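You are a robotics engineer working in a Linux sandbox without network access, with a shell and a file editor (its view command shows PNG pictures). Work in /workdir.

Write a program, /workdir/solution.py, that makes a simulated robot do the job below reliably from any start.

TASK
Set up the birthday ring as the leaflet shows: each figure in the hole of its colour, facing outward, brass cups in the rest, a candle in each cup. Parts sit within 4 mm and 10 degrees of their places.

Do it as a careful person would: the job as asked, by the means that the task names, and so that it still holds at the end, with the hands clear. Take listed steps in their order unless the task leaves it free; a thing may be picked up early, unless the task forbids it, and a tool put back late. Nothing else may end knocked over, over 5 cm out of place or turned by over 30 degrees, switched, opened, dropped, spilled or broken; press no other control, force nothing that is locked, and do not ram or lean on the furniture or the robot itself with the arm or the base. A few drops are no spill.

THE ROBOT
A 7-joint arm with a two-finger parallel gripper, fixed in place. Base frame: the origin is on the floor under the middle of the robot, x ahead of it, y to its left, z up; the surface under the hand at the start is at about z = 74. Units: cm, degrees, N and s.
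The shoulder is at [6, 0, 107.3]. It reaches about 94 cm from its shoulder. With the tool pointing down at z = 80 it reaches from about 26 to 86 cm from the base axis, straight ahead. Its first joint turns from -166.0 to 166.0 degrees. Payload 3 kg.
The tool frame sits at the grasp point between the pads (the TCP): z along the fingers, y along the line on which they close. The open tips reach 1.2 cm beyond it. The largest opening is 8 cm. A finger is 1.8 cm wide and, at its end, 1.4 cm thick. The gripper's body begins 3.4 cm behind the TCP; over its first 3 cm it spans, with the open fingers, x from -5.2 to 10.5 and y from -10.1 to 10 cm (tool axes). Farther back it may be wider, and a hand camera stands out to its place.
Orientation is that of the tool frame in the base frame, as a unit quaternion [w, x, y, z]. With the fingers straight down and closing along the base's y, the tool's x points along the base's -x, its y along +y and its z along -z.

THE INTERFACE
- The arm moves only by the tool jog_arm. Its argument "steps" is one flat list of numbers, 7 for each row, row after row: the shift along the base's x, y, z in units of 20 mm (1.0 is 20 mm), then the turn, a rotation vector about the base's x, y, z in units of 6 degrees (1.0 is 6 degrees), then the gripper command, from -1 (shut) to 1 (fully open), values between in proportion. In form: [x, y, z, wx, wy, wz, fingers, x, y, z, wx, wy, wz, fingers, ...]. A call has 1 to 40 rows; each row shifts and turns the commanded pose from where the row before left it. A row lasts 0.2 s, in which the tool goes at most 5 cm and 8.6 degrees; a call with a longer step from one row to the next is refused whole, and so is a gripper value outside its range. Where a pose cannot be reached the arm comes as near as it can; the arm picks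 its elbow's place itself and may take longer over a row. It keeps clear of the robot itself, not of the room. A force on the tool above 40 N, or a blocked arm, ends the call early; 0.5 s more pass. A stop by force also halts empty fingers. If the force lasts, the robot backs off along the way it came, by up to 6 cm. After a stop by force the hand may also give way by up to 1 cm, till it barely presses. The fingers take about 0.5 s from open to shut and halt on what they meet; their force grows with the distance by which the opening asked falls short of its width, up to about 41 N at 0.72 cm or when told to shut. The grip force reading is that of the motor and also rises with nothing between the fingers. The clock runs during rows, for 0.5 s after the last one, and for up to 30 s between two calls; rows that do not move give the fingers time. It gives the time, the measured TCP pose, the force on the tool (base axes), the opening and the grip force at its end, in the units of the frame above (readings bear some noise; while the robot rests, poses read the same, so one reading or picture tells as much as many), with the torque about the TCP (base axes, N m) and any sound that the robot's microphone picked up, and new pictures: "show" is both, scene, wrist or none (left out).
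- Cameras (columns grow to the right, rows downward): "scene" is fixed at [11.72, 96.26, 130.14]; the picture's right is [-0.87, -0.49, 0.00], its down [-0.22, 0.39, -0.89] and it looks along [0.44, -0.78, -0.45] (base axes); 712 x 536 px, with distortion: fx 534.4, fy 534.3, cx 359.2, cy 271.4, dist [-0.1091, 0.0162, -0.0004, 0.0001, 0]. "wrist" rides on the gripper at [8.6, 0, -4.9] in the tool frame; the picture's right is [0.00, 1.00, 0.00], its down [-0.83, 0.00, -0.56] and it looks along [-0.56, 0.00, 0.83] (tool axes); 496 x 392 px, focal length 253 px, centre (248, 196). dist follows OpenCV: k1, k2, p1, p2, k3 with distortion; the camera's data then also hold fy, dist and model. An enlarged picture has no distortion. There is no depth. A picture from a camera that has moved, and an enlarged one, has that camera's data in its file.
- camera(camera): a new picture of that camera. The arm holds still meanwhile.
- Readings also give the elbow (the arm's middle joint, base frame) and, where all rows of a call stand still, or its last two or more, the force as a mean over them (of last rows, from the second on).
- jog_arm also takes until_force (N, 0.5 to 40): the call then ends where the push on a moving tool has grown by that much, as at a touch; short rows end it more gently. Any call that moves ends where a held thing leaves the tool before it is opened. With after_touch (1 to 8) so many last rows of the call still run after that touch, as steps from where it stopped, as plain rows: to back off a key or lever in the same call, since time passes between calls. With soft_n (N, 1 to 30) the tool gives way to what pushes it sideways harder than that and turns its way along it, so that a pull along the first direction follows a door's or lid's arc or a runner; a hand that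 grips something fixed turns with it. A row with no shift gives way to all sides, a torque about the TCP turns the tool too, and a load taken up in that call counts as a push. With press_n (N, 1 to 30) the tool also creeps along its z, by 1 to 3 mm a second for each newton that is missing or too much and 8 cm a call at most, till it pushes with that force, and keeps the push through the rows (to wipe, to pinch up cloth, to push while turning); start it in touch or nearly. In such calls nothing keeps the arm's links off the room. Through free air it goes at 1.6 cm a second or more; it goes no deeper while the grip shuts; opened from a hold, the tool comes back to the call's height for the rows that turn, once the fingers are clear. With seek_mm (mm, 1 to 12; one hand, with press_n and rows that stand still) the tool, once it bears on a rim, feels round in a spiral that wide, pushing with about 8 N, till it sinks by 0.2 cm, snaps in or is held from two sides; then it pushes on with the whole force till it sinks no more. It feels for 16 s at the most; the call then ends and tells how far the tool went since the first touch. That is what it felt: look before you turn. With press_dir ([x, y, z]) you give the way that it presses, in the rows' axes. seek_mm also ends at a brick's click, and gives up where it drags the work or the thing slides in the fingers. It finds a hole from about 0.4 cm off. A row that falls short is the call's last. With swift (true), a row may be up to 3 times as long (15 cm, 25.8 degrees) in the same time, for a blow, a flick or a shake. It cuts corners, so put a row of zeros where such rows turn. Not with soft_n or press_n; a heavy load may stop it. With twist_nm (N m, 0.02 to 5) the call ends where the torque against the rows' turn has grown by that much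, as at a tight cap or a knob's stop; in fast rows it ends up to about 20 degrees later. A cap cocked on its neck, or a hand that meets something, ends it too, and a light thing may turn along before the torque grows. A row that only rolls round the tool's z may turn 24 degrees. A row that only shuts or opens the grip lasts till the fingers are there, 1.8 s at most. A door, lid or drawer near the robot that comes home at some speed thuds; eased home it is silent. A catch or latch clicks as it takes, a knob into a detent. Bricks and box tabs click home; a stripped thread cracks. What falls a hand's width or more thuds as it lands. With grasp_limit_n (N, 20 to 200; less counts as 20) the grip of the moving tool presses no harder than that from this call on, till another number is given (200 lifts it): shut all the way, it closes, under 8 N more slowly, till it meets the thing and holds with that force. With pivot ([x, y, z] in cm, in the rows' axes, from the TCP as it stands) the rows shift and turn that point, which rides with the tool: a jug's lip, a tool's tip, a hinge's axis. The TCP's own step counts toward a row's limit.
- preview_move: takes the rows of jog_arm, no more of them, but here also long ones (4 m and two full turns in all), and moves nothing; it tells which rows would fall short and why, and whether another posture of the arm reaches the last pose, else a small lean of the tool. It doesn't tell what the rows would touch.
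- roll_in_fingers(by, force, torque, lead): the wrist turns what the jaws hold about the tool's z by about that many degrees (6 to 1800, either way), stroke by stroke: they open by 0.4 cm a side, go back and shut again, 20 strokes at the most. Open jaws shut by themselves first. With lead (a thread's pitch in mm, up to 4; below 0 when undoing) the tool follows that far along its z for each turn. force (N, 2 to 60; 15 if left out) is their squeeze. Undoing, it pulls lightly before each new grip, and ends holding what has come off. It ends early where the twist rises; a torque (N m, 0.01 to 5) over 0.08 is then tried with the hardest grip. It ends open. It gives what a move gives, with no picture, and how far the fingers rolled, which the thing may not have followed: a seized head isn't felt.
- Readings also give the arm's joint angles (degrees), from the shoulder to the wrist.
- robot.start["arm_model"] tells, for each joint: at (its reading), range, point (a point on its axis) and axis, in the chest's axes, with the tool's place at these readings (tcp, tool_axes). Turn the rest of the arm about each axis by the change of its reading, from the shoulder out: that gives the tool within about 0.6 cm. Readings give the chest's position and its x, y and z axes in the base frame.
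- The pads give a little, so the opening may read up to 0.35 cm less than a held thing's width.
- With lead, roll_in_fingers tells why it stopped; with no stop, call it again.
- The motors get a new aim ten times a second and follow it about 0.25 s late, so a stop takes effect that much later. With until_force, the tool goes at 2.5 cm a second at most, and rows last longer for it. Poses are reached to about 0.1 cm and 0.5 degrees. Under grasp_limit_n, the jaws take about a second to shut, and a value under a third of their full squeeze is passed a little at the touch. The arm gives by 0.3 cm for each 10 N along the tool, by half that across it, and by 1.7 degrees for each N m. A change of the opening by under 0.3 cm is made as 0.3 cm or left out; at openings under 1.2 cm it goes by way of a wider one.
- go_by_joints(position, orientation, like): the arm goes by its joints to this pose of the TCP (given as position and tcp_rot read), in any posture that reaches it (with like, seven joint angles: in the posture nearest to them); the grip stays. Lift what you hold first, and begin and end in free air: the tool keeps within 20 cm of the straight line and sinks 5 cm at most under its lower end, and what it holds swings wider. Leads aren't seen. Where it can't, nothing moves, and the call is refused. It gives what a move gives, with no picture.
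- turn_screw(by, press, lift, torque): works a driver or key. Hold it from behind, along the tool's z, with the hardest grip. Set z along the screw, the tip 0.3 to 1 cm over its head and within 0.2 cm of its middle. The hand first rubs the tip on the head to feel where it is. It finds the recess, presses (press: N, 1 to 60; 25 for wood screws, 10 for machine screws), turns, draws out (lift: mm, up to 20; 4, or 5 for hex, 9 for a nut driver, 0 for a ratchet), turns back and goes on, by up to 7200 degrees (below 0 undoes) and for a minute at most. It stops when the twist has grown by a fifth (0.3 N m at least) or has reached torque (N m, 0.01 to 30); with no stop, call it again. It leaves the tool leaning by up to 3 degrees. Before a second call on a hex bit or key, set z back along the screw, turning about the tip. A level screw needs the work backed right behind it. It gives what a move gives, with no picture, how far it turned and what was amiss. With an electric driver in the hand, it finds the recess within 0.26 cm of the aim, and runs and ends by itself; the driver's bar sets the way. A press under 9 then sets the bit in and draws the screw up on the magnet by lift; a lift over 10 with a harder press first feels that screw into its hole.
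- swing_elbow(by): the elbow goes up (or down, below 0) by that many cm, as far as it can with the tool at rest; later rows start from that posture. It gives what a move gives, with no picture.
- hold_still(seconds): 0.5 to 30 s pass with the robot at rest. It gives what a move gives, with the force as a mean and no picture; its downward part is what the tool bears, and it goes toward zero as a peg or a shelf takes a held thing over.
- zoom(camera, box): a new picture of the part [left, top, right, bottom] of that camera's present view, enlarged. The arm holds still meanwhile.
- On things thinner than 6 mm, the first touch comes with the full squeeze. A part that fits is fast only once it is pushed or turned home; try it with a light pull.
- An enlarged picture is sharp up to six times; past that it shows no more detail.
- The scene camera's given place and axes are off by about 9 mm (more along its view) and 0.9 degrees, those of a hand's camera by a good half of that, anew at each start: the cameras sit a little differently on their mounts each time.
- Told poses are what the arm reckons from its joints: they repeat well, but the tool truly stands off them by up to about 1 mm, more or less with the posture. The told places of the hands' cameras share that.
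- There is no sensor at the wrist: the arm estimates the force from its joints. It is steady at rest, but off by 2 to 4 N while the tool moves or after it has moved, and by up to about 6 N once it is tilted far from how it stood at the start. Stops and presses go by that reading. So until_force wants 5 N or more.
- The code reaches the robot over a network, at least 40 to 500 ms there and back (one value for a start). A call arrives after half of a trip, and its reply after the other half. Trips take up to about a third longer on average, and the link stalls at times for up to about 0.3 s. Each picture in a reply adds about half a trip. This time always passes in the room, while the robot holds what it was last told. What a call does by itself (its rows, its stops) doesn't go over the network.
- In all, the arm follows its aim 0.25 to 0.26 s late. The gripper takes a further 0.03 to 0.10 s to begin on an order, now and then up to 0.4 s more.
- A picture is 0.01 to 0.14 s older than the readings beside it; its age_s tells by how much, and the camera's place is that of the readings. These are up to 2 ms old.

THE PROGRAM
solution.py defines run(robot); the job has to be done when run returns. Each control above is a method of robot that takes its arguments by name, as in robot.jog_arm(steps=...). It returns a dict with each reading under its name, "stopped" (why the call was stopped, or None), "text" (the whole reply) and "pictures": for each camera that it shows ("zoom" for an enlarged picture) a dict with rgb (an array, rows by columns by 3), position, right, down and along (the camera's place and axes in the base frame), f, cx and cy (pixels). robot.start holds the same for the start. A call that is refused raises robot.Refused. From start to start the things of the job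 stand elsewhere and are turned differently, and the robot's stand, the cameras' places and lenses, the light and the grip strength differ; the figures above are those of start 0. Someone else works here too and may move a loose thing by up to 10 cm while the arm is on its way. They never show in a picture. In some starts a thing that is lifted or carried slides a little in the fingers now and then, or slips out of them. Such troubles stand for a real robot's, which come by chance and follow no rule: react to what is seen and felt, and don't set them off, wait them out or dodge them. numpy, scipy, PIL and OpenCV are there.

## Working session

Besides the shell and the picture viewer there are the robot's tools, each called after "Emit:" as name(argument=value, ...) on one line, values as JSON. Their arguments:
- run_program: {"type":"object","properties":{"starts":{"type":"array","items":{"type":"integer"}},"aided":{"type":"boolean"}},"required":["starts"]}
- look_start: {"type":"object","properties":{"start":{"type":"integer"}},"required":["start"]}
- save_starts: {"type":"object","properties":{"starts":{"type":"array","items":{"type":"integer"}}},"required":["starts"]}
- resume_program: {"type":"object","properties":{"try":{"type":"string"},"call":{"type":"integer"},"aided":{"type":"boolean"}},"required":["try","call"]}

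Start 0 reads:
time: 0.0
position: [47.82, -10.25, 103.05]
tcp_rot: [0.0, 0.001, 1.0, 0.001]
contact_force: [0.0, 0.0, 0.0]
torque: [0.0, 0.0, 0.0]
gripper_width: 8.0
gripper_force: 0.0
joint angles: [-0.9, -17.7, -12.5, 143.7, -4.6, 53.7, -10.1]
elbow: [4.01, -1.8, 139.89]
chest position: [0.03, -0.01, 107.31]
chest axes: [[1.0, 0.0, 0.0], [0.0, 1.0, 0.0], [0.0, 0.0, 1.0]]
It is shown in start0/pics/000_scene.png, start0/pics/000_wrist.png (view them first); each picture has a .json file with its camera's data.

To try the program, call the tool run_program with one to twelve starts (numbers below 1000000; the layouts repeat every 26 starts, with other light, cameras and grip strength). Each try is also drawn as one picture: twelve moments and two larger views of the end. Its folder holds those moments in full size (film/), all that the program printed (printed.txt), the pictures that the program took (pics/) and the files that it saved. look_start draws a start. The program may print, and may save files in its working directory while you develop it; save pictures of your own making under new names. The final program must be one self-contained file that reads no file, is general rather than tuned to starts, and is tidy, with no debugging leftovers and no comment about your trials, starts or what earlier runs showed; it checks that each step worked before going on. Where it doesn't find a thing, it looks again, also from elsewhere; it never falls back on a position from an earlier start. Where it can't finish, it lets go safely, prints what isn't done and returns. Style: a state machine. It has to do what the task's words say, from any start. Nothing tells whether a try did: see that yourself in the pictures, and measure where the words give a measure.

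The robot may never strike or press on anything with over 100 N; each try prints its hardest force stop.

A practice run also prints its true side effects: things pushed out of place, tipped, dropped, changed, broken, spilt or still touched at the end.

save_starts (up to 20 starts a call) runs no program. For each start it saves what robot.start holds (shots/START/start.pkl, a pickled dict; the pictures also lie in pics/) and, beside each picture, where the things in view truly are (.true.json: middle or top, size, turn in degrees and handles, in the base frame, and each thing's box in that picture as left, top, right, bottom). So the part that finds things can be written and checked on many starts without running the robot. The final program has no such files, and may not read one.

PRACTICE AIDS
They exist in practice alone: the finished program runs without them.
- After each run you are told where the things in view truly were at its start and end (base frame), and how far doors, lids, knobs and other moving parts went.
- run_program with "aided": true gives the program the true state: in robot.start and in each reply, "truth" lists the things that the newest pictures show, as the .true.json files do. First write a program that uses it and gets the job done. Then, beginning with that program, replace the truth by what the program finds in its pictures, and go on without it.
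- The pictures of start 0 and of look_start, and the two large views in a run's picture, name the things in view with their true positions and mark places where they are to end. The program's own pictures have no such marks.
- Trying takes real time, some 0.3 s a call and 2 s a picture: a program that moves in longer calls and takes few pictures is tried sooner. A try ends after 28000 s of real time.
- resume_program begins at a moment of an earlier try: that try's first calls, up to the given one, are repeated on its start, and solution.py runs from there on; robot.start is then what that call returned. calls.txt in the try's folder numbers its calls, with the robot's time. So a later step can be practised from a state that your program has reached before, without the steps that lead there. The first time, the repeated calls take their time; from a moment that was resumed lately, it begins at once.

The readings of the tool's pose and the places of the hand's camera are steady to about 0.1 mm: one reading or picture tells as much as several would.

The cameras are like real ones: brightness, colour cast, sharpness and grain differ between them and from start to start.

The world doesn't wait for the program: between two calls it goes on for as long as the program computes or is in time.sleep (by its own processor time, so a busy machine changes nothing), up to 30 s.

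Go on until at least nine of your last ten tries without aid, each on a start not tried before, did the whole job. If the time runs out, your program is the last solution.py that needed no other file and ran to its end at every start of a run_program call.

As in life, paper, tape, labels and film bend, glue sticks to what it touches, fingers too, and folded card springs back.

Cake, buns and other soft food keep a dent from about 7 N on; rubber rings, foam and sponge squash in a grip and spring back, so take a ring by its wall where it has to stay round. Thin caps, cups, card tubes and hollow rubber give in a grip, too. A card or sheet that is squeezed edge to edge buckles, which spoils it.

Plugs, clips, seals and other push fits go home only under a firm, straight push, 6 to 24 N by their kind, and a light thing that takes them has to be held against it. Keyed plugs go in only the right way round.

```bash
cd /workdir; ls -laR . | head -50; cat start0/pics/*.json; nproc; python3 -c "import cv2, scipy, numpy; print(cv2.__version__, scipy.__version__, numpy.__version__)"
```

```text
.:
total 16
drwxr-xr-x  4 agent agent 4096 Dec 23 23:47 .
drwxr-xr-x 22 root  root  4096 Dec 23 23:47 ..
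drwxr-xr-x  2 agent agent 4096 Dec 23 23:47 pics
drwxr-xr-x  3 agent agent 4096 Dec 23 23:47 start0

./pics:
total 8
drwxr-xr-x 2 agent agent 4096 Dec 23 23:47 .
drwxr-xr-x 4 agent agent 4096 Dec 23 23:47 ..

./start0:
total 12
drwxr-xr-x 3 agent agent 4096 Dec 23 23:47 .
drwxr-xr-x 4 agent agent 4096 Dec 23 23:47 ..
drwxr-xr-x 2 agent agent 4096 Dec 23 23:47 pics

./start0/pics:
total 752
drwxr-xr-x 2 agent agent   4096 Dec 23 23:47 .
drwxr-xr-x 3 agent agent   4096 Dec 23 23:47 ..
-rw-r--r-- 1 agent agent    273 Jan  1  1970 000_scene.json
-rw-r--r-- 1 agent agent 512964 Jan  1  1970 000_scene.png
-rw-r--r-- 1 agent agent    196 Jan  1  1970 000_wrist.json
-rw-r--r-- 1 agent agent 237561 Jan  1  1970 000_wrist.png
{"position": [11.72, 96.26, 130.14], "right": [-0.8723, -0.489, 0.0], "down": [-0.2206, 0.3934, -0.8925], "along": [0.4365, -0.7785, -0.451], "f": 534.4, "cx": 359.2, "cy": 271.4, "fy": 534.3, "dist": [-0.1091, 0.0162, -0.0004, 0.0001, 0], "model": "radial", "age_s": 0.05}{"position": [39.29, -10.31, 107.99], "right": [-0.0005, 1.0, -0.0008], "down": [0.8269, 0.0008, 0.5624], "along": [0.5624, -0.0004, -0.8269], "f": 253.0, "cx": 248.0, "cy": 196.0, "age_s": 0.025}2
4.12.0 1.16.1 2.3.5
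```

View /workdir/start0/pics/000_scene.png

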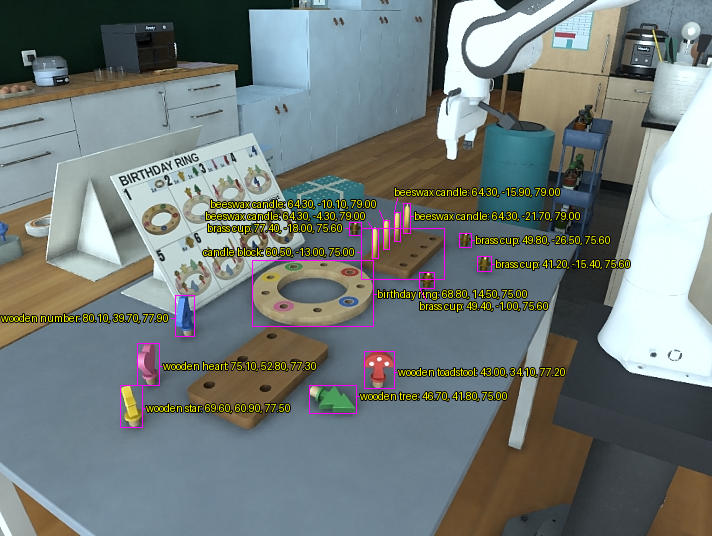

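View /workdir/start0/pics/000_wrist.png

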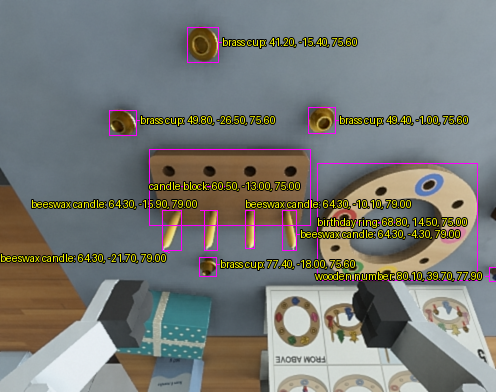

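Emit:
save_starts(starts=[0,1,2,3,4,5,6,7,8,9,10,11,12])

```text
shots/0: start.pkl, pics/000_scene.true.json, pics/000_wrist.true.json
shots/1: start.pkl, pics/000_scene.true.json, pics/000_wrist.true.json
shots/2: start.pkl, pics/000_scene.true.json, pics/000_wrist.true.json
shots/3: start.pkl, pics/000_scene.true.json, pics/000_wrist.true.json
shots/4: start.pkl, pics/000_scene.true.json, pics/000_wrist.true.json
shots/5: start.pkl, pics/000_scene.true.json, pics/000_wrist.true.json
shots/6: start.pkl, pics/000_scene.true.json, pics/000_wrist.true.json
shots/7: start.pkl, pics/000_scene.true.json, pics/000_wrist.true.json
shots/8: start.pkl, pics/000_scene.true.json, pics/000_wrist.true.json
shots/9: start.pkl, pics/000_scene.true.json, pics/000_wrist.true.json
shots/10: start.pkl, pics/000_scene.true.json, pics/000_wrist.true.json
shots/11: start.pkl, pics/000_scene.true.json, pics/000_wrist.true.json
shots/12: start.pkl, pics/000_scene.true.json, pics/000_wrist.true.json
```

Emit:
look_start(start=1)

```text
time: 0.0
position: [44.64, -15.21, 99.38]
tcp_rot: [0.0, 0.001, 1.0, 0.0]
contact_force: [0.0, 0.0, 0.0]
torque: [0.0, 0.0, 0.0]
gripper_width: 8.0
gripper_force: 0.0
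joint angles: [2.4, -18.2, -24.1, 149.0, -9.8, 48.1, -13.9]
elbow: [3.37, -3.51, 139.7]
chest position: [0.01, -0.01, 107.29]
chest axes: [[1.0, 0.0, 0.0], [0.0, 1.0, 0.0], [0.0, 0.0, 1.0]]
pictures: runs/002_start1/pics/000_scene.png, runs/002_start1/pics/000_wrist.png
```

Emit:
save_starts(starts=[13,14,15,16,17,18,19,20,21,22,23,24,25])

```text
shots/13: start.pkl, pics/000_scene.true.json, pics/000_wrist.true.json
shots/14: start.pkl, pics/000_scene.true.json, pics/000_wrist.true.json
shots/15: start.pkl, pics/000_scene.true.json, pics/000_wrist.true.json
shots/16: start.pkl, pics/000_scene.true.json, pics/000_wrist.true.json
shots/17: start.pkl, pics/000_scene.true.json, pics/000_wrist.true.json
shots/18: start.pkl, pics/000_scene.true.json, pics/000_wrist.true.json
shots/19: start.pkl, pics/000_scene.true.json, pics/000_wrist.true.json
shots/20: start.pkl, pics/000_scene.true.json, pics/000_wrist.true.json
shots/21: start.pkl, pics/000_scene.true.json, pics/000_wrist.true.json
shots/22: start.pkl, pics/000_scene.true.json, pics/000_wrist.true.json
shots/23: start.pkl, pics/000_scene.true.json, pics/000_wrist.true.json
shots/24: start.pkl, pics/000_scene.true.json, pics/000_wrist.true.json
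shots/25: start.pkl, pics/000_scene.true.json, pics/000_wrist.true.json
```

```bash
cd /workdir; cat shots/0/pics/000_scene.true.json; echo; cat shots/0/pics/000_wrist.true.json; echo; python3 -c "
import pickle
d=pickle.load(open('shots/0/start.pkl','rb'))
for k,v in d.items():
    if k=='pictures':
        for c,p in v.items(): print(c,{a:(b if a!='rgb' else b.shape) for a,b in p.items()})
    else: print(k,v)
"; ls shots/0/pics; pip list 2>/dev/null; free -g; which gcc g++ cc
```

```text
{"time_s": 0.0, "things": [{"name": "birthday ring", "centre": [68.8, 14.5, 75.0], "size": [25.0, 25.0, 2.1], "yaw": -101.0, "tilt": 0, "foot_top_z": [74.0, 76.1], "box": [252, 260, 373, 326]}, {"name": "wooden number", "centre": [80.1, 39.7, 77.9], "size": [4.2, 2.5, 7.9], "yaw": -72.0, "tilt": 0, "foot_top_z": [74.0, 81.9], "box": [175, 295, 194, 336]}, {"name": "wooden tree", "centre": [46.7, 41.8, 75.0], "size": [4.6, 2.5, 7.9], "yaw": -90.0, "tilt": 96, "foot_top_z": [73.0, 77.0], "box": [309, 385, 356, 413]}, {"name": "wooden toadstool", "centre": [43.0, 34.1, 77.2], "size": [4.8, 2.5, 6.5], "yaw": -149.0, "tilt": 0, "foot_top_z": [74.0, 80.5], "box": [364, 351, 394, 388]}, {"name": "wooden heart", "centre": [75.1, 52.8, 77.3], "size": [4.8, 2.5, 6.6], "yaw": -62.0, "tilt": 0, "foot_top_z": [74.0, 80.6], "box": [137, 343, 159, 385]}, {"name": "wooden star", "centre": [69.6, 60.9, 77.5], "size": [4.8, 2.5, 7.1], "yaw": -27.0, "tilt": 0, "foot_top_z": [74.0, 81.1], "box": [120, 385, 142, 427]}, {"name": "brass cup", "centre": [41.2, -15.4, 75.6], "size": [3.2, 3.1, 3.2], "yaw": -119.0, "tilt": 0, "foot_top_z": [74.0, 77.2], "box": [477, 256, 491, 271]}, {"name": "beeswax candle", "centre": [64.3, -4.3, 79.0], "size": [1.2, 1.2, 9.0], "yaw": -90.0, "tilt": 0, "foot_top_z": [74.5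, 83.5], "box": [372, 228, 378, 258]}, {"name": "brass cup", "centre": [77.4, -18.0, 75.6], "size": [3.2, 3.1, 3.2], "yaw": -43.0, "tilt": 0, "foot_top_z": [74.0, 77.2], "box": [349, 222, 361, 235]}, {"name": "beeswax candle", "centre": [64.3, -10.1, 79.0], "size": [1.2, 1.2, 9.0], "yaw": -90.0, "tilt": 0, "foot_top_z": [74.5, 83.5], "box": [383, 220, 389, 249]}, {"name": "brass cup", "centre": [49.4, -1.0, 75.6], "size": [3.2, 3.1, 3.2], "yaw": 32.0, "tilt": 0, "foot_top_z": [74.0, 77.2], "box": [419, 272, 434, 288]}, {"name": "beeswax candle", "centre": [64.3, -15.9, 79.0], "size": [1.2, 1.2, 9.0], "yaw": -90.0, "tilt": 0, "foot_top_z": [74.5, 83.5], "box": [394, 212, 400, 241]}, {"name": "brass cup", "centre": [49.8, -26.5, 75.6], "size": [3.2, 3.1, 3.2], "yaw": -166.0, "tilt": 0, "foot_top_z": [74.0, 77.2], "box": [459, 233, 471, 247]}, {"name": "beeswax candle", "centre": [64.3, -21.7, 79.0], "size": [1.2, 1.2, 9.0], "yaw": -90.0, "tilt": 0, "foot_top_z": [74.5, 83.5], "box": [403, 203, 410, 233]}, {"name": "candle block", "centre": [60.5, -13.0, 75.0], "size": [22.5, 12.5, 2.1], "yaw": -90.0, "tilt": 0, "foot_top_z": [74.0, 76.1], "box": [361, 228, 444, 279]}]}
{"time_s": 0.0, "things": [{"name": "birthday ring", "centre": [68.8, 14.5, 75.0], "size": [25.0, 25.0, 2.1], "yaw": -101.0, "tilt": 0, "foot_top_z": [74.0, 76.1], "box": [317, 163, 477, 280]}, {"name": "wooden number", "centre": [80.1, 39.7, 77.9], "size": [4.2, 2.5, 7.9], "yaw": -72.0, "tilt": 0, "foot_top_z": [74.0, 81.9], "box": [489, 267, 496, 281]}, {"name": "wooden tree", "centre": [46.7, 41.8, 75.0], "size": [4.6, 2.5, 7.9], "yaw": -90.0, "tilt": 96, "foot_top_z": [73.0, 77.0]}, {"name": "wooden toadstool", "centre": [43.0, 34.1, 77.2], "size": [4.8, 2.5, 6.5], "yaw": -149.0, "tilt": 0, "foot_top_z":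 [74.0, 80.5]}, {"name": "wooden heart", "centre": [75.1, 52.8, 77.3], "size": [4.8, 2.5, 6.6], "yaw": -62.0, "tilt": 0, "foot_top_z": [74.0, 80.6]}, {"name": "wooden star", "centre": [69.6, 60.9, 77.5], "size": [4.8, 2.5, 7.1], "yaw": -27.0, "tilt": 0, "foot_top_z": [74.0, 81.1]}, {"name": "brass cup", "centre": [41.2, -15.4, 75.6], "size": [3.2, 3.1, 3.2], "yaw": -119.0, "tilt": 0, "foot_top_z": [74.0, 77.2], "box": [187, 27, 218, 62]}, {"name": "beeswax candle", "centre": [64.3, -4.3, 79.0], "size": [1.2, 1.2, 9.0], "yaw": -90.0, "tilt": 0, "foot_top_z": [74.5, 83.5], "box": [282, 210, 296, 250]}, {"name": "brass cup", "centre": [77.4, -18.0, 75.6], "size": [3.2, 3.1, 3.2], "yaw": -43.0, "tilt": 0, "foot_top_z": [74.0, 77.2], "box": [199, 257, 216, 276]}, {"name": "beeswax candle", "centre": [64.3, -10.1, 79.0], "size": [1.2, 1.2, 9.0], "yaw": -90.0, "tilt": 0, "foot_top_z": [74.5, 83.5], "box": [245, 210, 254, 248]}, {"name": "brass cup", "centre": [49.4, -1.0, 75.6], "size": [3.2, 3.1, 3.2], "yaw": 32.0, "tilt": 0, "foot_top_z": [74.0, 77.2], "box": [308, 107, 335, 133]}, {"name": "beeswax candle", "centre": [64.3, -15.9, 79.0], "size": [1.2, 1.2, 9.0], "yaw": -90.0, "tilt": 0, "foot_top_z": [74.5, 83.5], "box": [204, 210, 217, 250]}, {"name": "brass cup", "centre": [49.8, -26.5, 75.6], "size": [3.2, 3.1, 3.2], "yaw": -166.0, "tilt": 0, "foot_top_z": [74.0, 77.2], "box": [109, 110, 136, 135]}, {"name": "beeswax candle", "centre": [64.3, -21.7, 79.0], "size": [1.2, 1.2, 9.0], "yaw": -90.0, "tilt": 0, "foot_top_z": [74.5, 83.5], "box": [162, 210, 181, 250]}, {"name": "candle block", "centre": [60.5, -13.0, 75.0], "size": [22.5, 12.5, 2.1], "yaw": -90.0, "tilt": 0, "foot_top_z": [74.0, 76.1], "box": [149, 149, 310, 225]}]}
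stopped None
text time: 0.0
position: [47.82, -10.25, 103.05]
tcp_rot: [0.0, 0.001, 1.0, 0.001]
contact_force: [0.0, 0.0, 0.0]
torque: [0.0, 0.0, 0.0]
gripper_width: 8.0
gripper_force: 0.0
joint angles: [-0.9, -17.7, -12.5, 143.7, -4.6, 53.7, -10.1]
elbow: [4.01, -1.8, 139.89]
chest position: [0.03, -0.01, 107.31]
chest axes: [[1.0, 0.0, 0.0], [0.0, 1.0, 0.0], [0.0, 0.0, 1.0]]
time 0.0
position [47.82, -10.25, 103.05]
tcp_rot [0.0, 0.001, 1.0, 0.001]
contact_force [0.0, 0.0, 0.0]
torque [0.0, 0.0, 0.0]
gripper_width 8.0
gripper_force 0.0
joint angles [-0.9, -17.7, -12.5, 143.7, -4.6, 53.7, -10.1]
elbow [4.01, -1.8, 139.89]
chest position [0.03, -0.01, 107.31]
chest axes [[1.0, 0.0, 0.0], [0.0, 1.0, 0.0], [0.0, 0.0, 1.0]]
scene {'position': array([ 11.72,  96.26, 130.14]), 'right': array([-0.8723, -0.489 ,  0.    ]), 'down': array([-0.2206,  0.3934, -0.8925]), 'along': array([ 0.4365, -0.7785, -0.451 ]), 'f': 534.4, 'cx': 359.2, 'cy': 271.4, 'fy': 534.3, 'dist': array([-1.091e-01,  1.620e-02, -4.000e-04,  1.000e-04,  0.000e+00]), 'model': 'radial', 'age_s': 0.05, 'rgb': (536, 712, 3)}
wrist {'position': array([ 39.29, -10.31, 107.99]), 'right': array([-5.e-04,  1.e+00, -8.e-04]), 'down': array([8.269e-01, 8.000e-04, 5.624e-01]), 'along': array([ 5.624e-01, -4.000e-04, -8.269e-01]), 'f': 253.0, 'cx': 248.0, 'cy': 196.0, 'age_s': 0.025, 'rgb': (392, 496, 3)}
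arm_model {'at': [-0.92, -17.72, -12.55, 143.7, -4.64, 53.74, -10.09], 'range': [[-164.0, 164.0], [-99.0, 99.0], [-164.0, 164.0], [6.0, 174.0], [-164.0, 164.0], [-33.0, 179.0], [-209.0, 119.0]], 'point': [[6.0, 0.0, 0.0], [6.0, 0.0, 0.0], [-3.61, 0.15, 30.1], [4.03, -1.76, 32.55], [39.17, -8.71, 16.45], [39.17, -8.71, 16.45], [47.83, -10.25, 5.75]], 'axis': [[0.0, 0.0, 1.0], [0.0161, 0.9999, 0.0], [-0.3042, 0.0049, 0.9526], [0.2226, 0.9727, 0.0661], [0.7936, -0.1414, -0.5918], [0.1761, 0.9844, 0.0009], [-0.0003, 0.001, -1.0]], 'slides': [False, False, False, False, False, False, False], 'tcp': [47.83, -10.24, -4.25], 'tool_axes': [[-1.0, 0.0009, 0.0003], [0.0009, 1.0, 0.001], [-0.0003, 0.001, -1.0]]}
000_scene.json
000_scene.png
000_scene.true.json
000_wrist.json
000_wrist.png
000_wrist.true.json
               total        used        free      shared  buff/cache   available
Mem:               3           0           3           0           0           3
Swap:              0           0           0which: no gcc in (/usr/local/sbin:/usr/local/bin:/usr/sbin:/usr/bin:/sbin:/bin)
which: no g++ in (/usr/local/sbin:/usr/local/bin:/usr/sbin:/usr/bin:/sbin:/bin)
which: no cc in (/usr/local/sbin:/usr/local/bin:/usr/sbin:/usr/bin:/sbin:/bin)
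```

View /workdir/runs/002_start1/pics/000_scene.png

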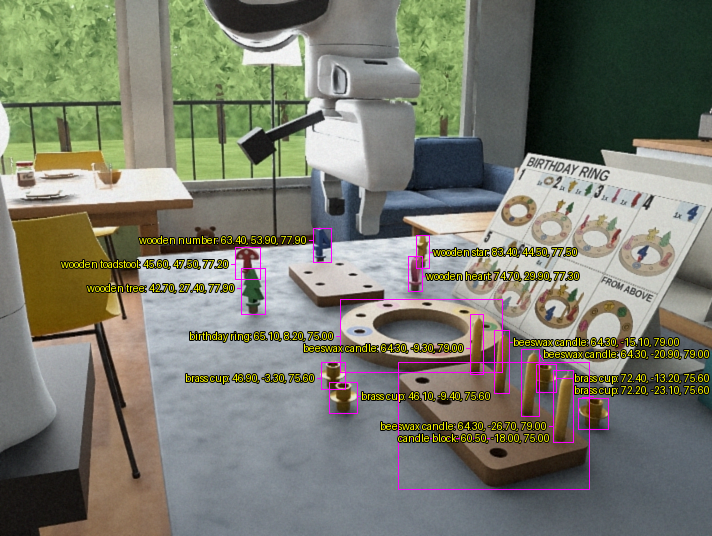

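```bash
cd /workdir; mkdir -p tmp; cat > tmp/mont.py <<'E'
import pickle, json, cv2, numpy as np
for s in range(26):
    d=pickle.load(open(f'shots/{s}/start.pkl','rb'))
    t=json.load(open(f'shots/{s}/pics/000_scene.true.json'))['things']
    print('==',s,d['position'],d['pictures']['scene']['position'],d['pictures']['scene']['f'],d['pictures']['wrist']['f'],d['pictures']['wrist']['rgb'].shape,d['chest position'])
    for x in t:
        print('  ',x['name'][:18].ljust(18),x['centre'],x['size'],x['yaw'],x['tilt'],x['foot_top_z'], '' if 'box' in x else 'NOBOX')
for cam in ('scene','wrist'):
  for k in range(0,26,9):
    ims=[]
    for s in range(k,k+9):
        if s<26:
            im=pickle.load(open(f'shots/{s}/start.pkl','rb'))['pictures'][cam]['rgb'][...,::-1]
            im=cv2.resize(im,(640,480)); cv2.putText(im,str(s),(5,25),0,1,(0,0,255),2)
        else: im=np.zeros((480,640,3),np.uint8)
        ims.append(im)
    cv2.imwrite(f'tmp/m_{cam}_{k}.png',np.vstack([np.hstack(ims[i:i+3]) for i in (0,3,6)]))
E
python3 tmp/mont.py > tmp/truth.txt; grep == tmp/truth.txt; sed -n 1,100p tmp/truth.txt | grep -v candle
```

```text
== 0 [47.82, -10.25, 103.05] [ 11.72  96.26 130.14] 534.4 253.0 (392, 496, 3) [0.03, -0.01, 107.31]
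== 1 [44.64, -15.21, 99.38] [ 24.52 -70.52 111.26] 614.3 253.0 (392, 496, 3) [0.01, -0.01, 107.29]
== 2 [39.16, 23.17, 108.35] [-12.17 -57.95 121.85] 628.9 253.0 (392, 496, 3) [-0.0, 0.01, 107.31]
== 3 [37.99, 30.15, 102.77] [ 90.84 -73.32 140.9 ] 656.8 253.0 (392, 496, 3) [-0.01, -0.01, 107.29]
== 4 [41.64, -5.38, 107.9] [ -2.72  92.1  129.09] 620.4 253.0 (392, 496, 3) [0.02, -0.01, 107.32]
== 5 [35.0, 37.46, 107.73] [ 24.93 108.56 114.99] 607.8 253.0 (392, 496, 3) [-0.01, -0.01, 107.3]
== 6 [53.54, 4.29, 107.24] [ 29.39  99.97 124.64] 549.7 253.0 (392, 496, 3) [-0.0, -0.01, 107.31]
== 7 [42.55, -23.32, 102.2] [  8.74  89.92 109.69] 602.1 253.0 (392, 496, 3) [-0.0, 0.0, 107.3]
== 8 [39.86, 10.24, 107.82] [  1.74 -62.72 112.26] 656.8 253.0 (392, 496, 3) [0.0, -0.01, 107.31]
== 9 [41.76, -24.68, 100.48] [-18.26 108.57 117.74] 656.8 253.0 (392, 496, 3) [0.0, -0.0, 107.29]
== 10 [52.46, -10.3, 106.91] [ 29.41 114.07 125.57] 599.6 253.0 (392, 496, 3) [-0.01, -0.01, 107.3]
== 11 [44.58, 12.94, 100.22] [ 26.09 111.68 112.55] 564.6 253.0 (392, 496, 3) [-0.01, 0.0, 107.31]
== 12 [38.57, 40.58, 103.32] [ 20.47 -53.72 126.69] 607.5 253.0 (392, 496, 3) [0.0, 0.0, 107.31]
== 13 [32.8, -35.73, 108.41] [ 12.52  66.56 126.58] 541.1 253.0 (392, 496, 3) [-0.0, -0.01, 107.3]
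== 14 [40.54, -7.8, 102.46] [ 29.44  96.09 127.72] 575.7 253.0 (392, 496, 3) [0.0, -0.0, 107.29]
== 15 [39.64, 32.89, 98.63] [-30.69 108.27 117.2 ] 656.8 253.0 (392, 496, 3) [0.01, 0.01, 107.3]
== 16 [40.61, -7.13, 102.69] [ 13.63 -82.51 131.85] 631.5 253.0 (392, 496, 3) [-0.01, -0.03, 107.29]
== 17 [47.34, 10.69, 101.52] [  6.34  81.13 123.32] 656.8 253.0 (392, 496, 3) [0.01, 0.01, 107.31]
== 18 [45.28, -17.45, 104.24] [  7.98 144.92 119.56] 656.8 253.0 (392, 496, 3) [0.01, -0.01, 107.31]
== 19 [42.74, 22.99, 104.73] [ -7.3  -52.53 113.16] 656.8 253.0 (392, 496, 3) [-0.01, -0.0, 107.3]
== 20 [28.01, 47.05, 103.08] [ 50.99 -35.67 122.3 ] 573.1 253.0 (392, 496, 3) [-0.0, -0.0, 107.29]
== 21 [38.16, 13.23, 107.43] [-13.46 107.85 143.05] 656.8 253.0 (392, 496, 3) [0.01, -0.0, 107.3]
== 22 [35.82, -20.94, 105.36] [ 42.26  56.16 122.43] 645.1 253.0 (392, 496, 3) [-0.0, -0.0, 107.3]
== 23 [38.58, -5.28, 107.89] [ 40.44 -62.95 107.05] 653.6 253.0 (392, 496, 3) [-0.01, -0.01, 107.3]
== 24 [53.64, 1.89, 100.35] [-33.45  99.94 138.08] 656.8 253.0 (392, 496, 3) [-0.0, 0.0, 107.31]
== 25 [39.97, 39.24, 101.72] [  4.23 -72.64 109.19] 656.8 253.0 (392, 496, 3) [0.0, 0.01, 107.29]
== 0 [47.82, -10.25, 103.05] [ 11.72  96.26 130.14] 534.4 253.0 (392, 496, 3) [0.03, -0.01, 107.31]
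   birthday ring      [68.8, 14.5, 75.0] [25.0, 25.0, 2.1] -101.0 0 [74.0, 76.1] 
   wooden number      [80.1, 39.7, 77.9] [4.2, 2.5, 7.9] -72.0 0 [74.0, 81.9] 
   wooden tree        [46.7, 41.8, 75.0] [4.6, 2.5, 7.9] -90.0 96 [73.0, 77.0] 
   wooden toadstool   [43.0, 34.1, 77.2] [4.8, 2.5, 6.5] -149.0 0 [74.0, 80.5] 
   wooden heart       [75.1, 52.8, 77.3] [4.8, 2.5, 6.6] -62.0 0 [74.0, 80.6] 
   wooden star        [69.6, 60.9, 77.5] [4.8, 2.5, 7.1] -27.0 0 [74.0, 81.1] 
   brass cup          [41.2, -15.4, 75.6] [3.2, 3.1, 3.2] -119.0 0 [74.0, 77.2] 
   brass cup          [77.4, -18.0, 75.6] [3.2, 3.1, 3.2] -43.0 0 [74.0, 77.2] 
   brass cup          [49.4, -1.0, 75.6] [3.2, 3.1, 3.2] 32.0 0 [74.0, 77.2] 
   brass cup          [49.8, -26.5, 75.6] [3.2, 3.1, 3.2] -166.0 0 [74.0, 77.2] 
== 1 [44.64, -15.21, 99.38] [ 24.52 -70.52 111.26] 614.3 253.0 (392, 496, 3) [0.01, -0.01, 107.29]
   birthday ring      [65.1, 8.2, 75.0] [25.0, 25.0, 2.1] -93.0 0 [74.0, 76.1] 
   wooden number      [63.4, 53.9, 77.9] [4.2, 2.5, 7.9] -160.0 0 [74.0, 81.9] 
   wooden tree        [42.7, 27.4, 77.9] [4.6, 2.5, 7.9] -56.0 0 [74.0, 81.9] 
   wooden toadstool   [45.6, 47.5, 77.2] [4.8, 2.5, 6.5] -23.0 0 [74.0, 80.5] 
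   wooden heart       [74.7, 29.9, 77.3] [4.8, 2.5, 6.6] 53.0 0 [74.0, 80.6] 
   wooden star        [83.4, 44.5, 77.5] [4.8, 2.5, 7.1] 41.0 0 [74.0, 81.1] 
   brass cup          [46.9, -3.3, 75.6] [3.2, 3.1, 3.2] 37.0 0 [74.0, 77.2] 
   brass cup          [72.4, -13.2, 75.6] [3.2, 3.1, 3.2] -53.0 0 [74.0, 77.2] 
   brass cup          [46.1, -9.4, 75.6] [3.2, 3.1, 3.2] 16.0 0 [74.0, 77.2] 
   brass cup          [72.2, -23.1, 75.6] [3.2, 3.1, 3.2] -10.0 0 [74.0, 77.2] 
== 2 [39.16, 23.17, 108.35] [-12.17 -57.95 121.85] 628.9 253.0 (392, 496, 3) [-0.0, 0.01, 107.31]
   birthday ring      [70.7, -0.4, 75.0] [25.0, 25.0, 2.1] 88.0 0 [74.0, 76.1] 
   wooden number      [73.3, 20.3, 77.9] [4.2, 2.5, 7.9] 46.0 0 [74.0, 81.9] 
   wooden tree        [56.1, 45.2, 77.9] [4.6, 2.5, 7.9] 86.0 0 [74.0, 81.9] 
   wooden toadstool   [74.6, 45.7, 77.2] [4.8, 2.5, 6.5] -2.0 0 [74.0, 80.5] 
   wooden heart       [72.9, 33.5, 77.3] [4.8, 2.5, 6.6] 127.0 0 [74.0, 80.6] 
   wooden star        [46.1, 27.0, 77.5] [4.8, 2.5, 7.1] -127.0 0 [74.0, 81.1] 
   brass cup          [47.6, -36.3, 75.6] [3.2, 3.1, 3.2] -142.0 0 [74.0, 77.2] 
   brass cup          [46.3, -20.8, 75.6] [3.2, 3.1, 3.2] 48.0 0 [74.0, 77.2] 
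   brass cup          [73.3, -24.0, 75.6] [3.2, 3.1, 3.2] 8.0 0 [74.0, 77.2] 
   brass cup          [82.1, -35.0, 75.6] [3.2, 3.1, 3.2] -65.0 0 [74.0, 77.2] 
   figure block       [60.5, 27.0, 75.0] [22.0, 13.0, 2.1] -90.0 0 [74.0, 76.1] 
== 3 [37.99, 30.15, 102.77] [ 90.84 -73.32 140.9 ] 656.8 253.0 (392, 496, 3) [-0.01, -0.01, 107.29]
   birthday ring      [52.9, 45.8, 75.0] [25.0, 25.0, 2.1] -44.0 0 [74.0, 76.1] 
   wooden number      [22.8, 39.5, 77.9] [4.2, 2.5, 7.9] -59.0 0 [74.0, 81.9] 
   wooden tree        [46.5, 65.2, 77.9] [4.6, 2.5, 7.9] -71.0 0 [74.0, 81.9] 
   wooden toadstool   [30.4, 77.5, 77.2] [4.8, 2.5, 6.5] -45.0 0 [74.0, 80.5] 
   wooden heart       [17.7, 71.1, 77.3] [4.8, 2.5, 6.6] -47.0 0 [74.0, 80.6] 
   wooden star        [36.1, 33.0, 77.5] [4.8, 2.5, 7.1] 170.0 0 [74.0, 81.1] 
   brass cup          [41.0, 26.0, 75.6] [3.2, 3.1, 3.2] -154.0 0 [74.0, 77.2] 
   brass cup          [69.6, 35.4, 75.6] [3.2, 3.1, 3.2] 115.0 0 [74.0, 77.2] 
   brass cup          [41.0, 17.7, 75.6] [3.2, 3.1, 3.2] 9.0 0 [74.0, 77.2] 
   brass cup          [84.9, 16.2, 75.6] [3.2, 3.1, 3.2] 40.0 0 [74.0, 77.2] 
   figure block       [27.5, 62.9, 75.0] [22.0, 13.0, 2.1] -35.0 0 [74.0, 76.1] 
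== 4 [41.64, -5.38, 107.9] [ -2.72  92.1  129.09] 620.4 253.0 (392, 496, 3) [0.02, -0.01, 107.32]
   birthday ring      [65.1, 16.2, 75.0] [25.0, 25.0, 2.1] -88.0 0 [74.0, 76.1] 
   wooden number      [43.8, 53.4, 77.9] [4.2, 2.5, 7.9] 179.0 0 [74.0, 81.9] 
   wooden tree        [69.9, 45.1, 77.9] [4.6, 2.5, 7.9] -168.0 0 [74.0, 81.9] 
   wooden toadstool   [66.2, 61.1, 77.2] [4.8, 2.5, 6.5] -153.0 0 [74.0, 80.5] 
   wooden heart       [76.8, 34.6, 77.3] [4.8, 2.5, 6.6] 111.0 0 [74.0, 80.6] 
   wooden star        [48.5, 40.9, 77.5] [4.8, 2.5, 7.1] -25.0 0 [74.0, 81.1] 
   brass cup          [39.9, -22.6, 75.6] [3.2, 3.1, 3.2] 116.0 0 [74.0, 77.2] 
   brass cup          [45.7, -19.5, 75.6] [3.2, 3.1, 3.2] 167.0 0 [74.0, 77.2] 
   brass cup          [77.7, -15.5, 75.6] [3.2, 3.1, 3.2] -46.0 0 [74.0, 77.2] 
   brass cup          [40.2, -7.2, 75.6] [3.2, 3.1, 3.2] 24.0 0 [74.0, 77.2] 
== 5 [35.0, 37.46, 107.73] [ 24.93 108.56 114.99] 607.8 253.0 (392, 496, 3) [-0.01, -0.01, 107.3]
   birthday ring      [62.7, 19.2, 75.0] [25.0, 25.0, 2.1] 86.0 0 [74.0, 76.1] 
   wooden number      [72.1, 40.1, 77.9] [4.2, 2.5, 7.9] 89.0 0 [74.0, 81.9] 
   wooden tree        [43.9, 36.2, 77.9] [4.6, 2.5, 7.9] -103.0 0 [74.0, 81.9] 
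   wooden toadstool   [74.7, 54.2, 77.2] [4.8, 2.5, 6.5] -36.0 0 [74.0, 80.5] 
   wooden heart       [73.1, 45.6, 77.3] [4.8, 2.5, 6.6] 179.0 0 [74.0, 80.6] 
   wooden star        [65.8, 65.0, 77.5] [4.8, 2.5, 7.1] 66.0 0 [74.0, 81.1] 
   brass cup          [44.7, 2.9, 75.6] [3.2, 3.1, 3.2] 173.0 0 [74.0, 77.2] 
   brass cup          [59.7, -25.0, 75.6] [3.2, 3.1, 3.2] -40.0 0 [74.0, 77.2] 
   brass cup          [75.1, -2.6, 75.6] [3.2, 3.1, 3.2] -66.0 0 [74.0, 77.2] 
   brass cup          [74.7, -16.2, 75.6] [3.2, 3.1, 3.2] 43.0 0 [74.0, 77.2] 
   figure block       [60.5, 47.0, 75.0] [22.0, 13.0, 2.1] -90.0 0 [74.0, 76.1] 
== 6 [53.54, 4.29, 107.24] [ 29.39  99.97 124.64] 549.7 253.0 (392, 496, 3) [-0.0, -0.01, 107.31]
   birthday ring      [71.5, 21.0, 75.0] [25.0, 25.0, 2.1] 89.0 0 [74.0, 76.1] 
   wooden number      [44.7, 16.8, 77.9] [4.2, 2.5, 7.9] -110.0 0 [74.0, 81.9] 
```

View /workdir/tmp/m_scene_0.png

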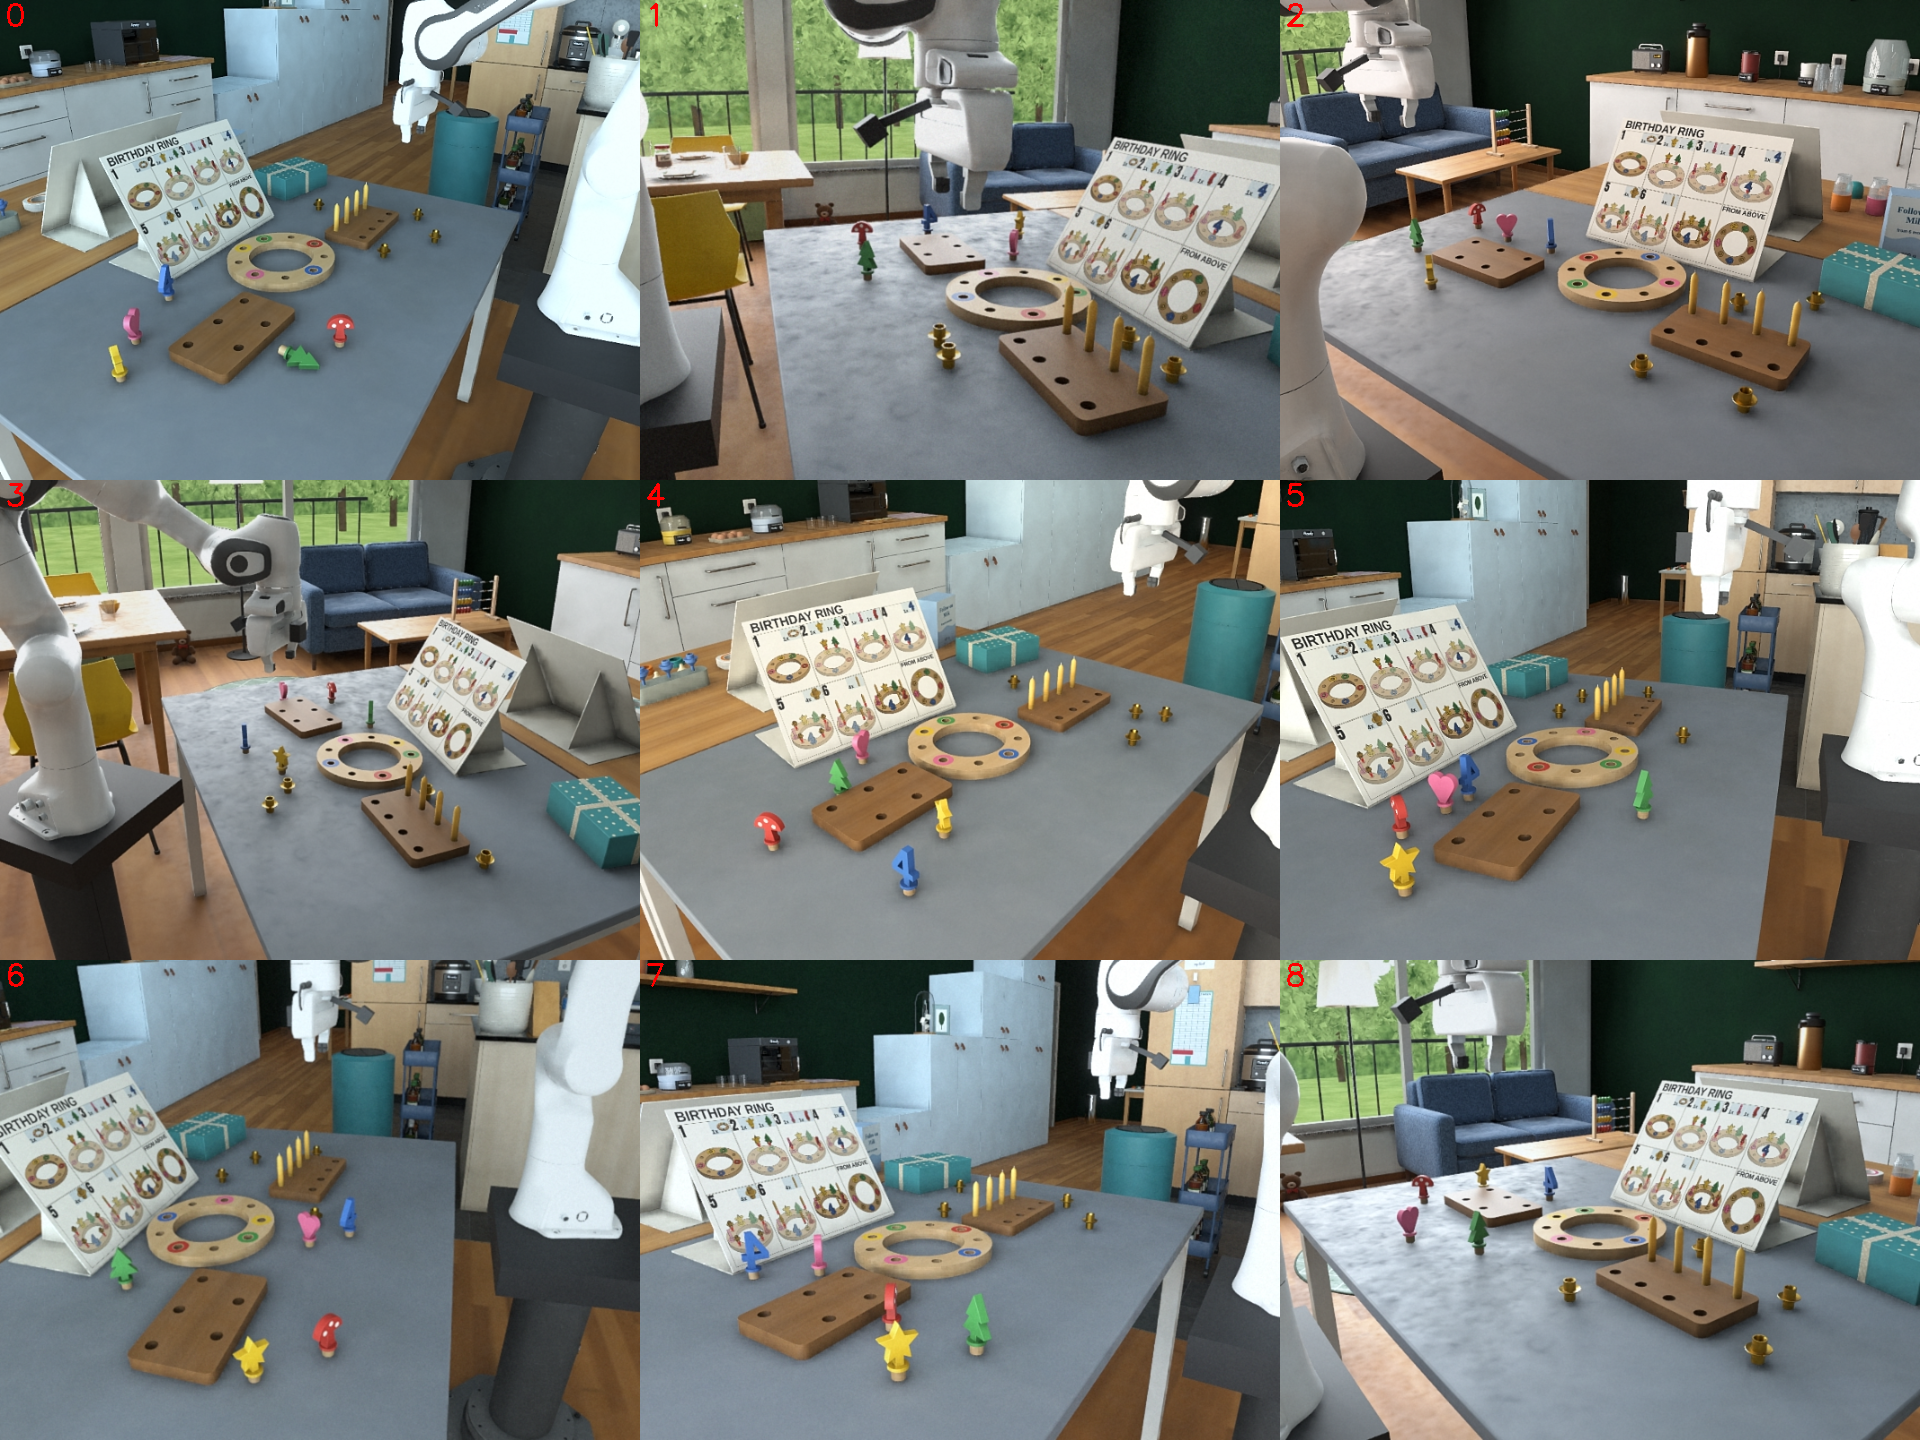

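```bash
cd /workdir; cat > tmp/st.py <<'E'
import json, numpy as np
import cv2
ims=[]
for s in range(26):
    t=json.load(open(f'shots/{s}/pics/000_scene.true.json'))['things']
    w=json.load(open(f'shots/{s}/pics/000_wrist.true.json'))['things']
    for x in w:
        if not any(y['centre']==x['centre'] for y in t): t.append(x)
    ring=[x for x in t if 'ring' in x['name']][0]
    ly=[(x['name'],x['centre'],x['yaw'],x['tilt']) for x in t if x['tilt']>3]
    parts=[x for x in t if 'wooden' in x['name'] or 'cup' in x['name'] or 'beeswax' in x['name']]
    r=[np.hypot(*x['centre'][:2]) for x in parts]
    a=[np.degrees(np.arctan2(x['centre'][1],x['centre'][0])) for x in parts]
    dm=min(np.hypot(*(np.array(p['centre'])-q['centre'])[:2]) for p in parts for q in parts if p is not q and 'bees' not in p['name'])
    print(s,len(parts),'ring',ring['centre'],round(np.hypot(*ring['centre'][:2])),ring['yaw'],'r %.0f-%.0f a %.0f..%.0f dmin %.1f'%(min(r),max(r),min(a),max(a),dm),[(x['name'][:3],x['centre'][:2],x['yaw']) for x in t if 'block' in x['name']],ly, set(x['name'] for x in t if x not in parts and 'block' not in x['name'] and 'ring' not in x['name']) or '')
    im=np.full((330,400,3),255,np.uint8)
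    P=lambda p:(int(200-p[1]*2.2),int(260-p[0]*2.2))
    cv2.circle(im,P((0,0)),int(86*2.2),(200,200,200)); cv2.circle(im,P((0,0)),5,(0,0,0))
    col={'number':(255,0,0),'tree':(0,160,0),'toadstool':(0,0,255),'heart':(200,100,255),'star':(0,220,220),'cup':(0,120,160),'candle':(0,180,255)}
    for x in t:
        c=x['centre']
        if 'ring' in x['name']: cv2.circle(im,P(c),int(12.5*2.2),(0,0,0))
        else:
            yaw=np.radians(x['yaw']); R=np.array([[np.cos(yaw),-np.sin(yaw)],[np.sin(yaw),np.cos(yaw)]])
            pts=np.array([P(c[:2]+R@(np.array(x['size'][:2])*k/2)) for k in [(1,1),(1,-1),(-1,-1),(-1,1)]])
            cc=col.get(x['name'].split()[-1])
            if cc: cv2.fillPoly(im,[pts],cc)
            else: cv2.polylines(im,[pts],True,(0,0,0))
    cv2.putText(im,str(s),(5,25),0,.8,(0,0,255),2)
    ims.append(im[40:280])
    cv2.putText(ims[-1],str(s),(5,25),0,.8,(0,0,255),2)
while len(ims)<30: ims.append(ims[0]*0)
cv2.imwrite('tmp/plan.png',np.vstack([np.hstack(ims[i:i+5]) for i in range(0,30,5)]))
E
python3 tmp/st.py
```

```text
0 13 ring [68.8, 14.5, 75.0] 70 -101.0 r 44-92 a -28..42 dmin 8.5 [('can', [60.5, -13.0], -90.0)] [('wooden tree', [46.7, 41.8, 75.0], -90.0, 96)] 
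1 13 ring [65.1, 8.2, 75.0] 66 -93.0 r 47-95 a -23..46 dmin 6.2 [('can', [60.5, -18.0], -90.0)] [] 
2 13 ring [70.7, -0.4, 75.0] 71 88.0 r 51-89 a -37..39 dmin 9.1 [('fig', [60.5, 27.0], -90.0)] [] 
3 13 ring [52.9, 45.8, 75.0] 70 -44.0 r 45-86 a 11..76 dmin 5.0 [('can', [69.7, 23.0], -45.0), ('fig', [27.5, 62.9], -35.0)] [] 
4 13 ring [65.1, 16.2, 75.0] 67 -88.0 r 41-90 a -30..51 dmin 6.6 [('can', [60.5, -13.0], -90.0)] [] 
5 13 ring [62.7, 19.2, 75.0] 66 86.0 r 45-92 a -23..45 dmin 5.6 [('fig', [60.5, 47.0], -90.0)] [] 
6 13 ring [71.5, 21.0, 75.0] 75 89.0 r 48-88 a -20..50 dmin 5.7 [('can', [58.9, -7.1], -94.0)] [] 
7 13 ring [64.0, 14.9, 75.0] 66 -91.0 r 46-89 a -28..49 dmin 9.0 [('can', [60.5, -13.0], -90.0)] [] 
8 13 ring [68.6, 19.5, 75.0] 71 -1.0 r 48-90 a -26..50 dmin 7.7 [('can', [60.5, -8.0], -90.0)] [] 
9 13 ring [61.3, 10.0, 75.0] 62 -5.0 r 43-87 a -28..41 dmin 6.0 [('can', [55.3, -17.3], -87.0)] [] 
10 13 ring [68.6, 25.4, 75.0] 73 -85.0 r 49-89 a -15..53 dmin 9.0 [('can', [57.6, -2.2], -87.0)] [] 
11 13 ring [66.1, 18.4, 75.0] 69 -91.0 r 39-95 a -23..51 dmin 8.7 [('can', [60.5, -8.0], -90.0)] [] 
12 13 ring [66.7, 19.3, 75.0] 69 -95.0 r 50-94 a -16..43 dmin 7.5 [('fig', [58.7, 46.1], -95.0)] [('wooden number', [71.0, 48.7, 74.9], -89.0, 96)] 
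13 13 ring [67.4, -10.5, 75.0] 68 -101.0 r 37-89 a -36..30 dmin 8.1 [('can', [60.5, -38.0], -90.0)] [('wooden heart', [72.7, 19.1, 75.0], 102.0, 98)] 
14 13 ring [67.4, 20.4, 75.0] 70 -94.0 r 45-92 a -27..48 dmin 6.9 [('can', [59.1, -7.4], -89.0)] [] 
15 13 ring [69.3, 10.4, 75.0] 70 -94.0 r 52-89 a -36..42 dmin 9.4 [('fig', [60.5, 37.0], -90.0)] [] 
16 13 ring [66.6, 9.6, 75.0] 67 -81.0 r 39-93 a -33..29 dmin 8.7 [('can', [60.5, -18.0], -90.0)] [] 
17 13 ring [56.5, 4.5, 75.0] 57 -94.0 r 47-89 a -34..37 dmin 8.6 [('fig', [60.8, 31.0], -95.0), ('can', [60.3, -21.8], -89.0)] [('wooden heart', [49.1, 35.8, 75.0], -97.0, 98)] 
18 13 ring [66.6, 19.6, 75.0] 69 6.0 r 45-92 a -15..49 dmin 5.9 [('can', [65.5, -8.0], -90.0)] [('wooden heart', [65.1, 65.1, 75.0], 155.0, 98)] 
19 13 ring [65.7, 8.8, 75.0] 66 -83.0 r 42-91 a -27..46 dmin 9.0 [('fig', [60.5, 37.0], -90.0)] [] 
20 13 ring [49.1, 61.7, 75.0] 79 -48.0 r 52-91 a 20..87 dmin 7.7 [('fig', [22.7, 73.2], -45.0)] [('wooden star', [9.7, 68.6, 75.0], -48.0, 97)] 
21 13 ring [65.7, 8.7, 75.0] 66 -86.0 r 44-82 a -30..42 dmin 9.0 [] [('wooden star', [73.8, 36.2, 75.0], 84.0, 97)] 
22 13 ring [52.3, -39.9, 75.0] 66 -135.0 r 50-92 a -71..-1 dmin 6.9 [] [] 
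23 13 ring [67.5, 21.6, 75.0] 71 -179.0 r 45-95 a -14..49 dmin 8.2 [('can', [67.6, -10.5], -82.0)] [] 
24 13 ring [64.2, 13.4, 75.0] 66 -88.0 r 50-88 a -31..49 dmin 7.4 [('can', [57.9, -12.8], -87.0)] [('wooden tree', [48.1, 56.3, 75.0], -134.0, 96), ('brass cup', [48.5, -14.0, 75.4], -143.0, 65)] {'leaflet'}
25 13 ring [63.6, 12.6, 75.0] 65 -91.0 r 44-91 a -35..49 dmin 9.3 [('fig', [60.5, 42.0], -90.0)] [] 
```

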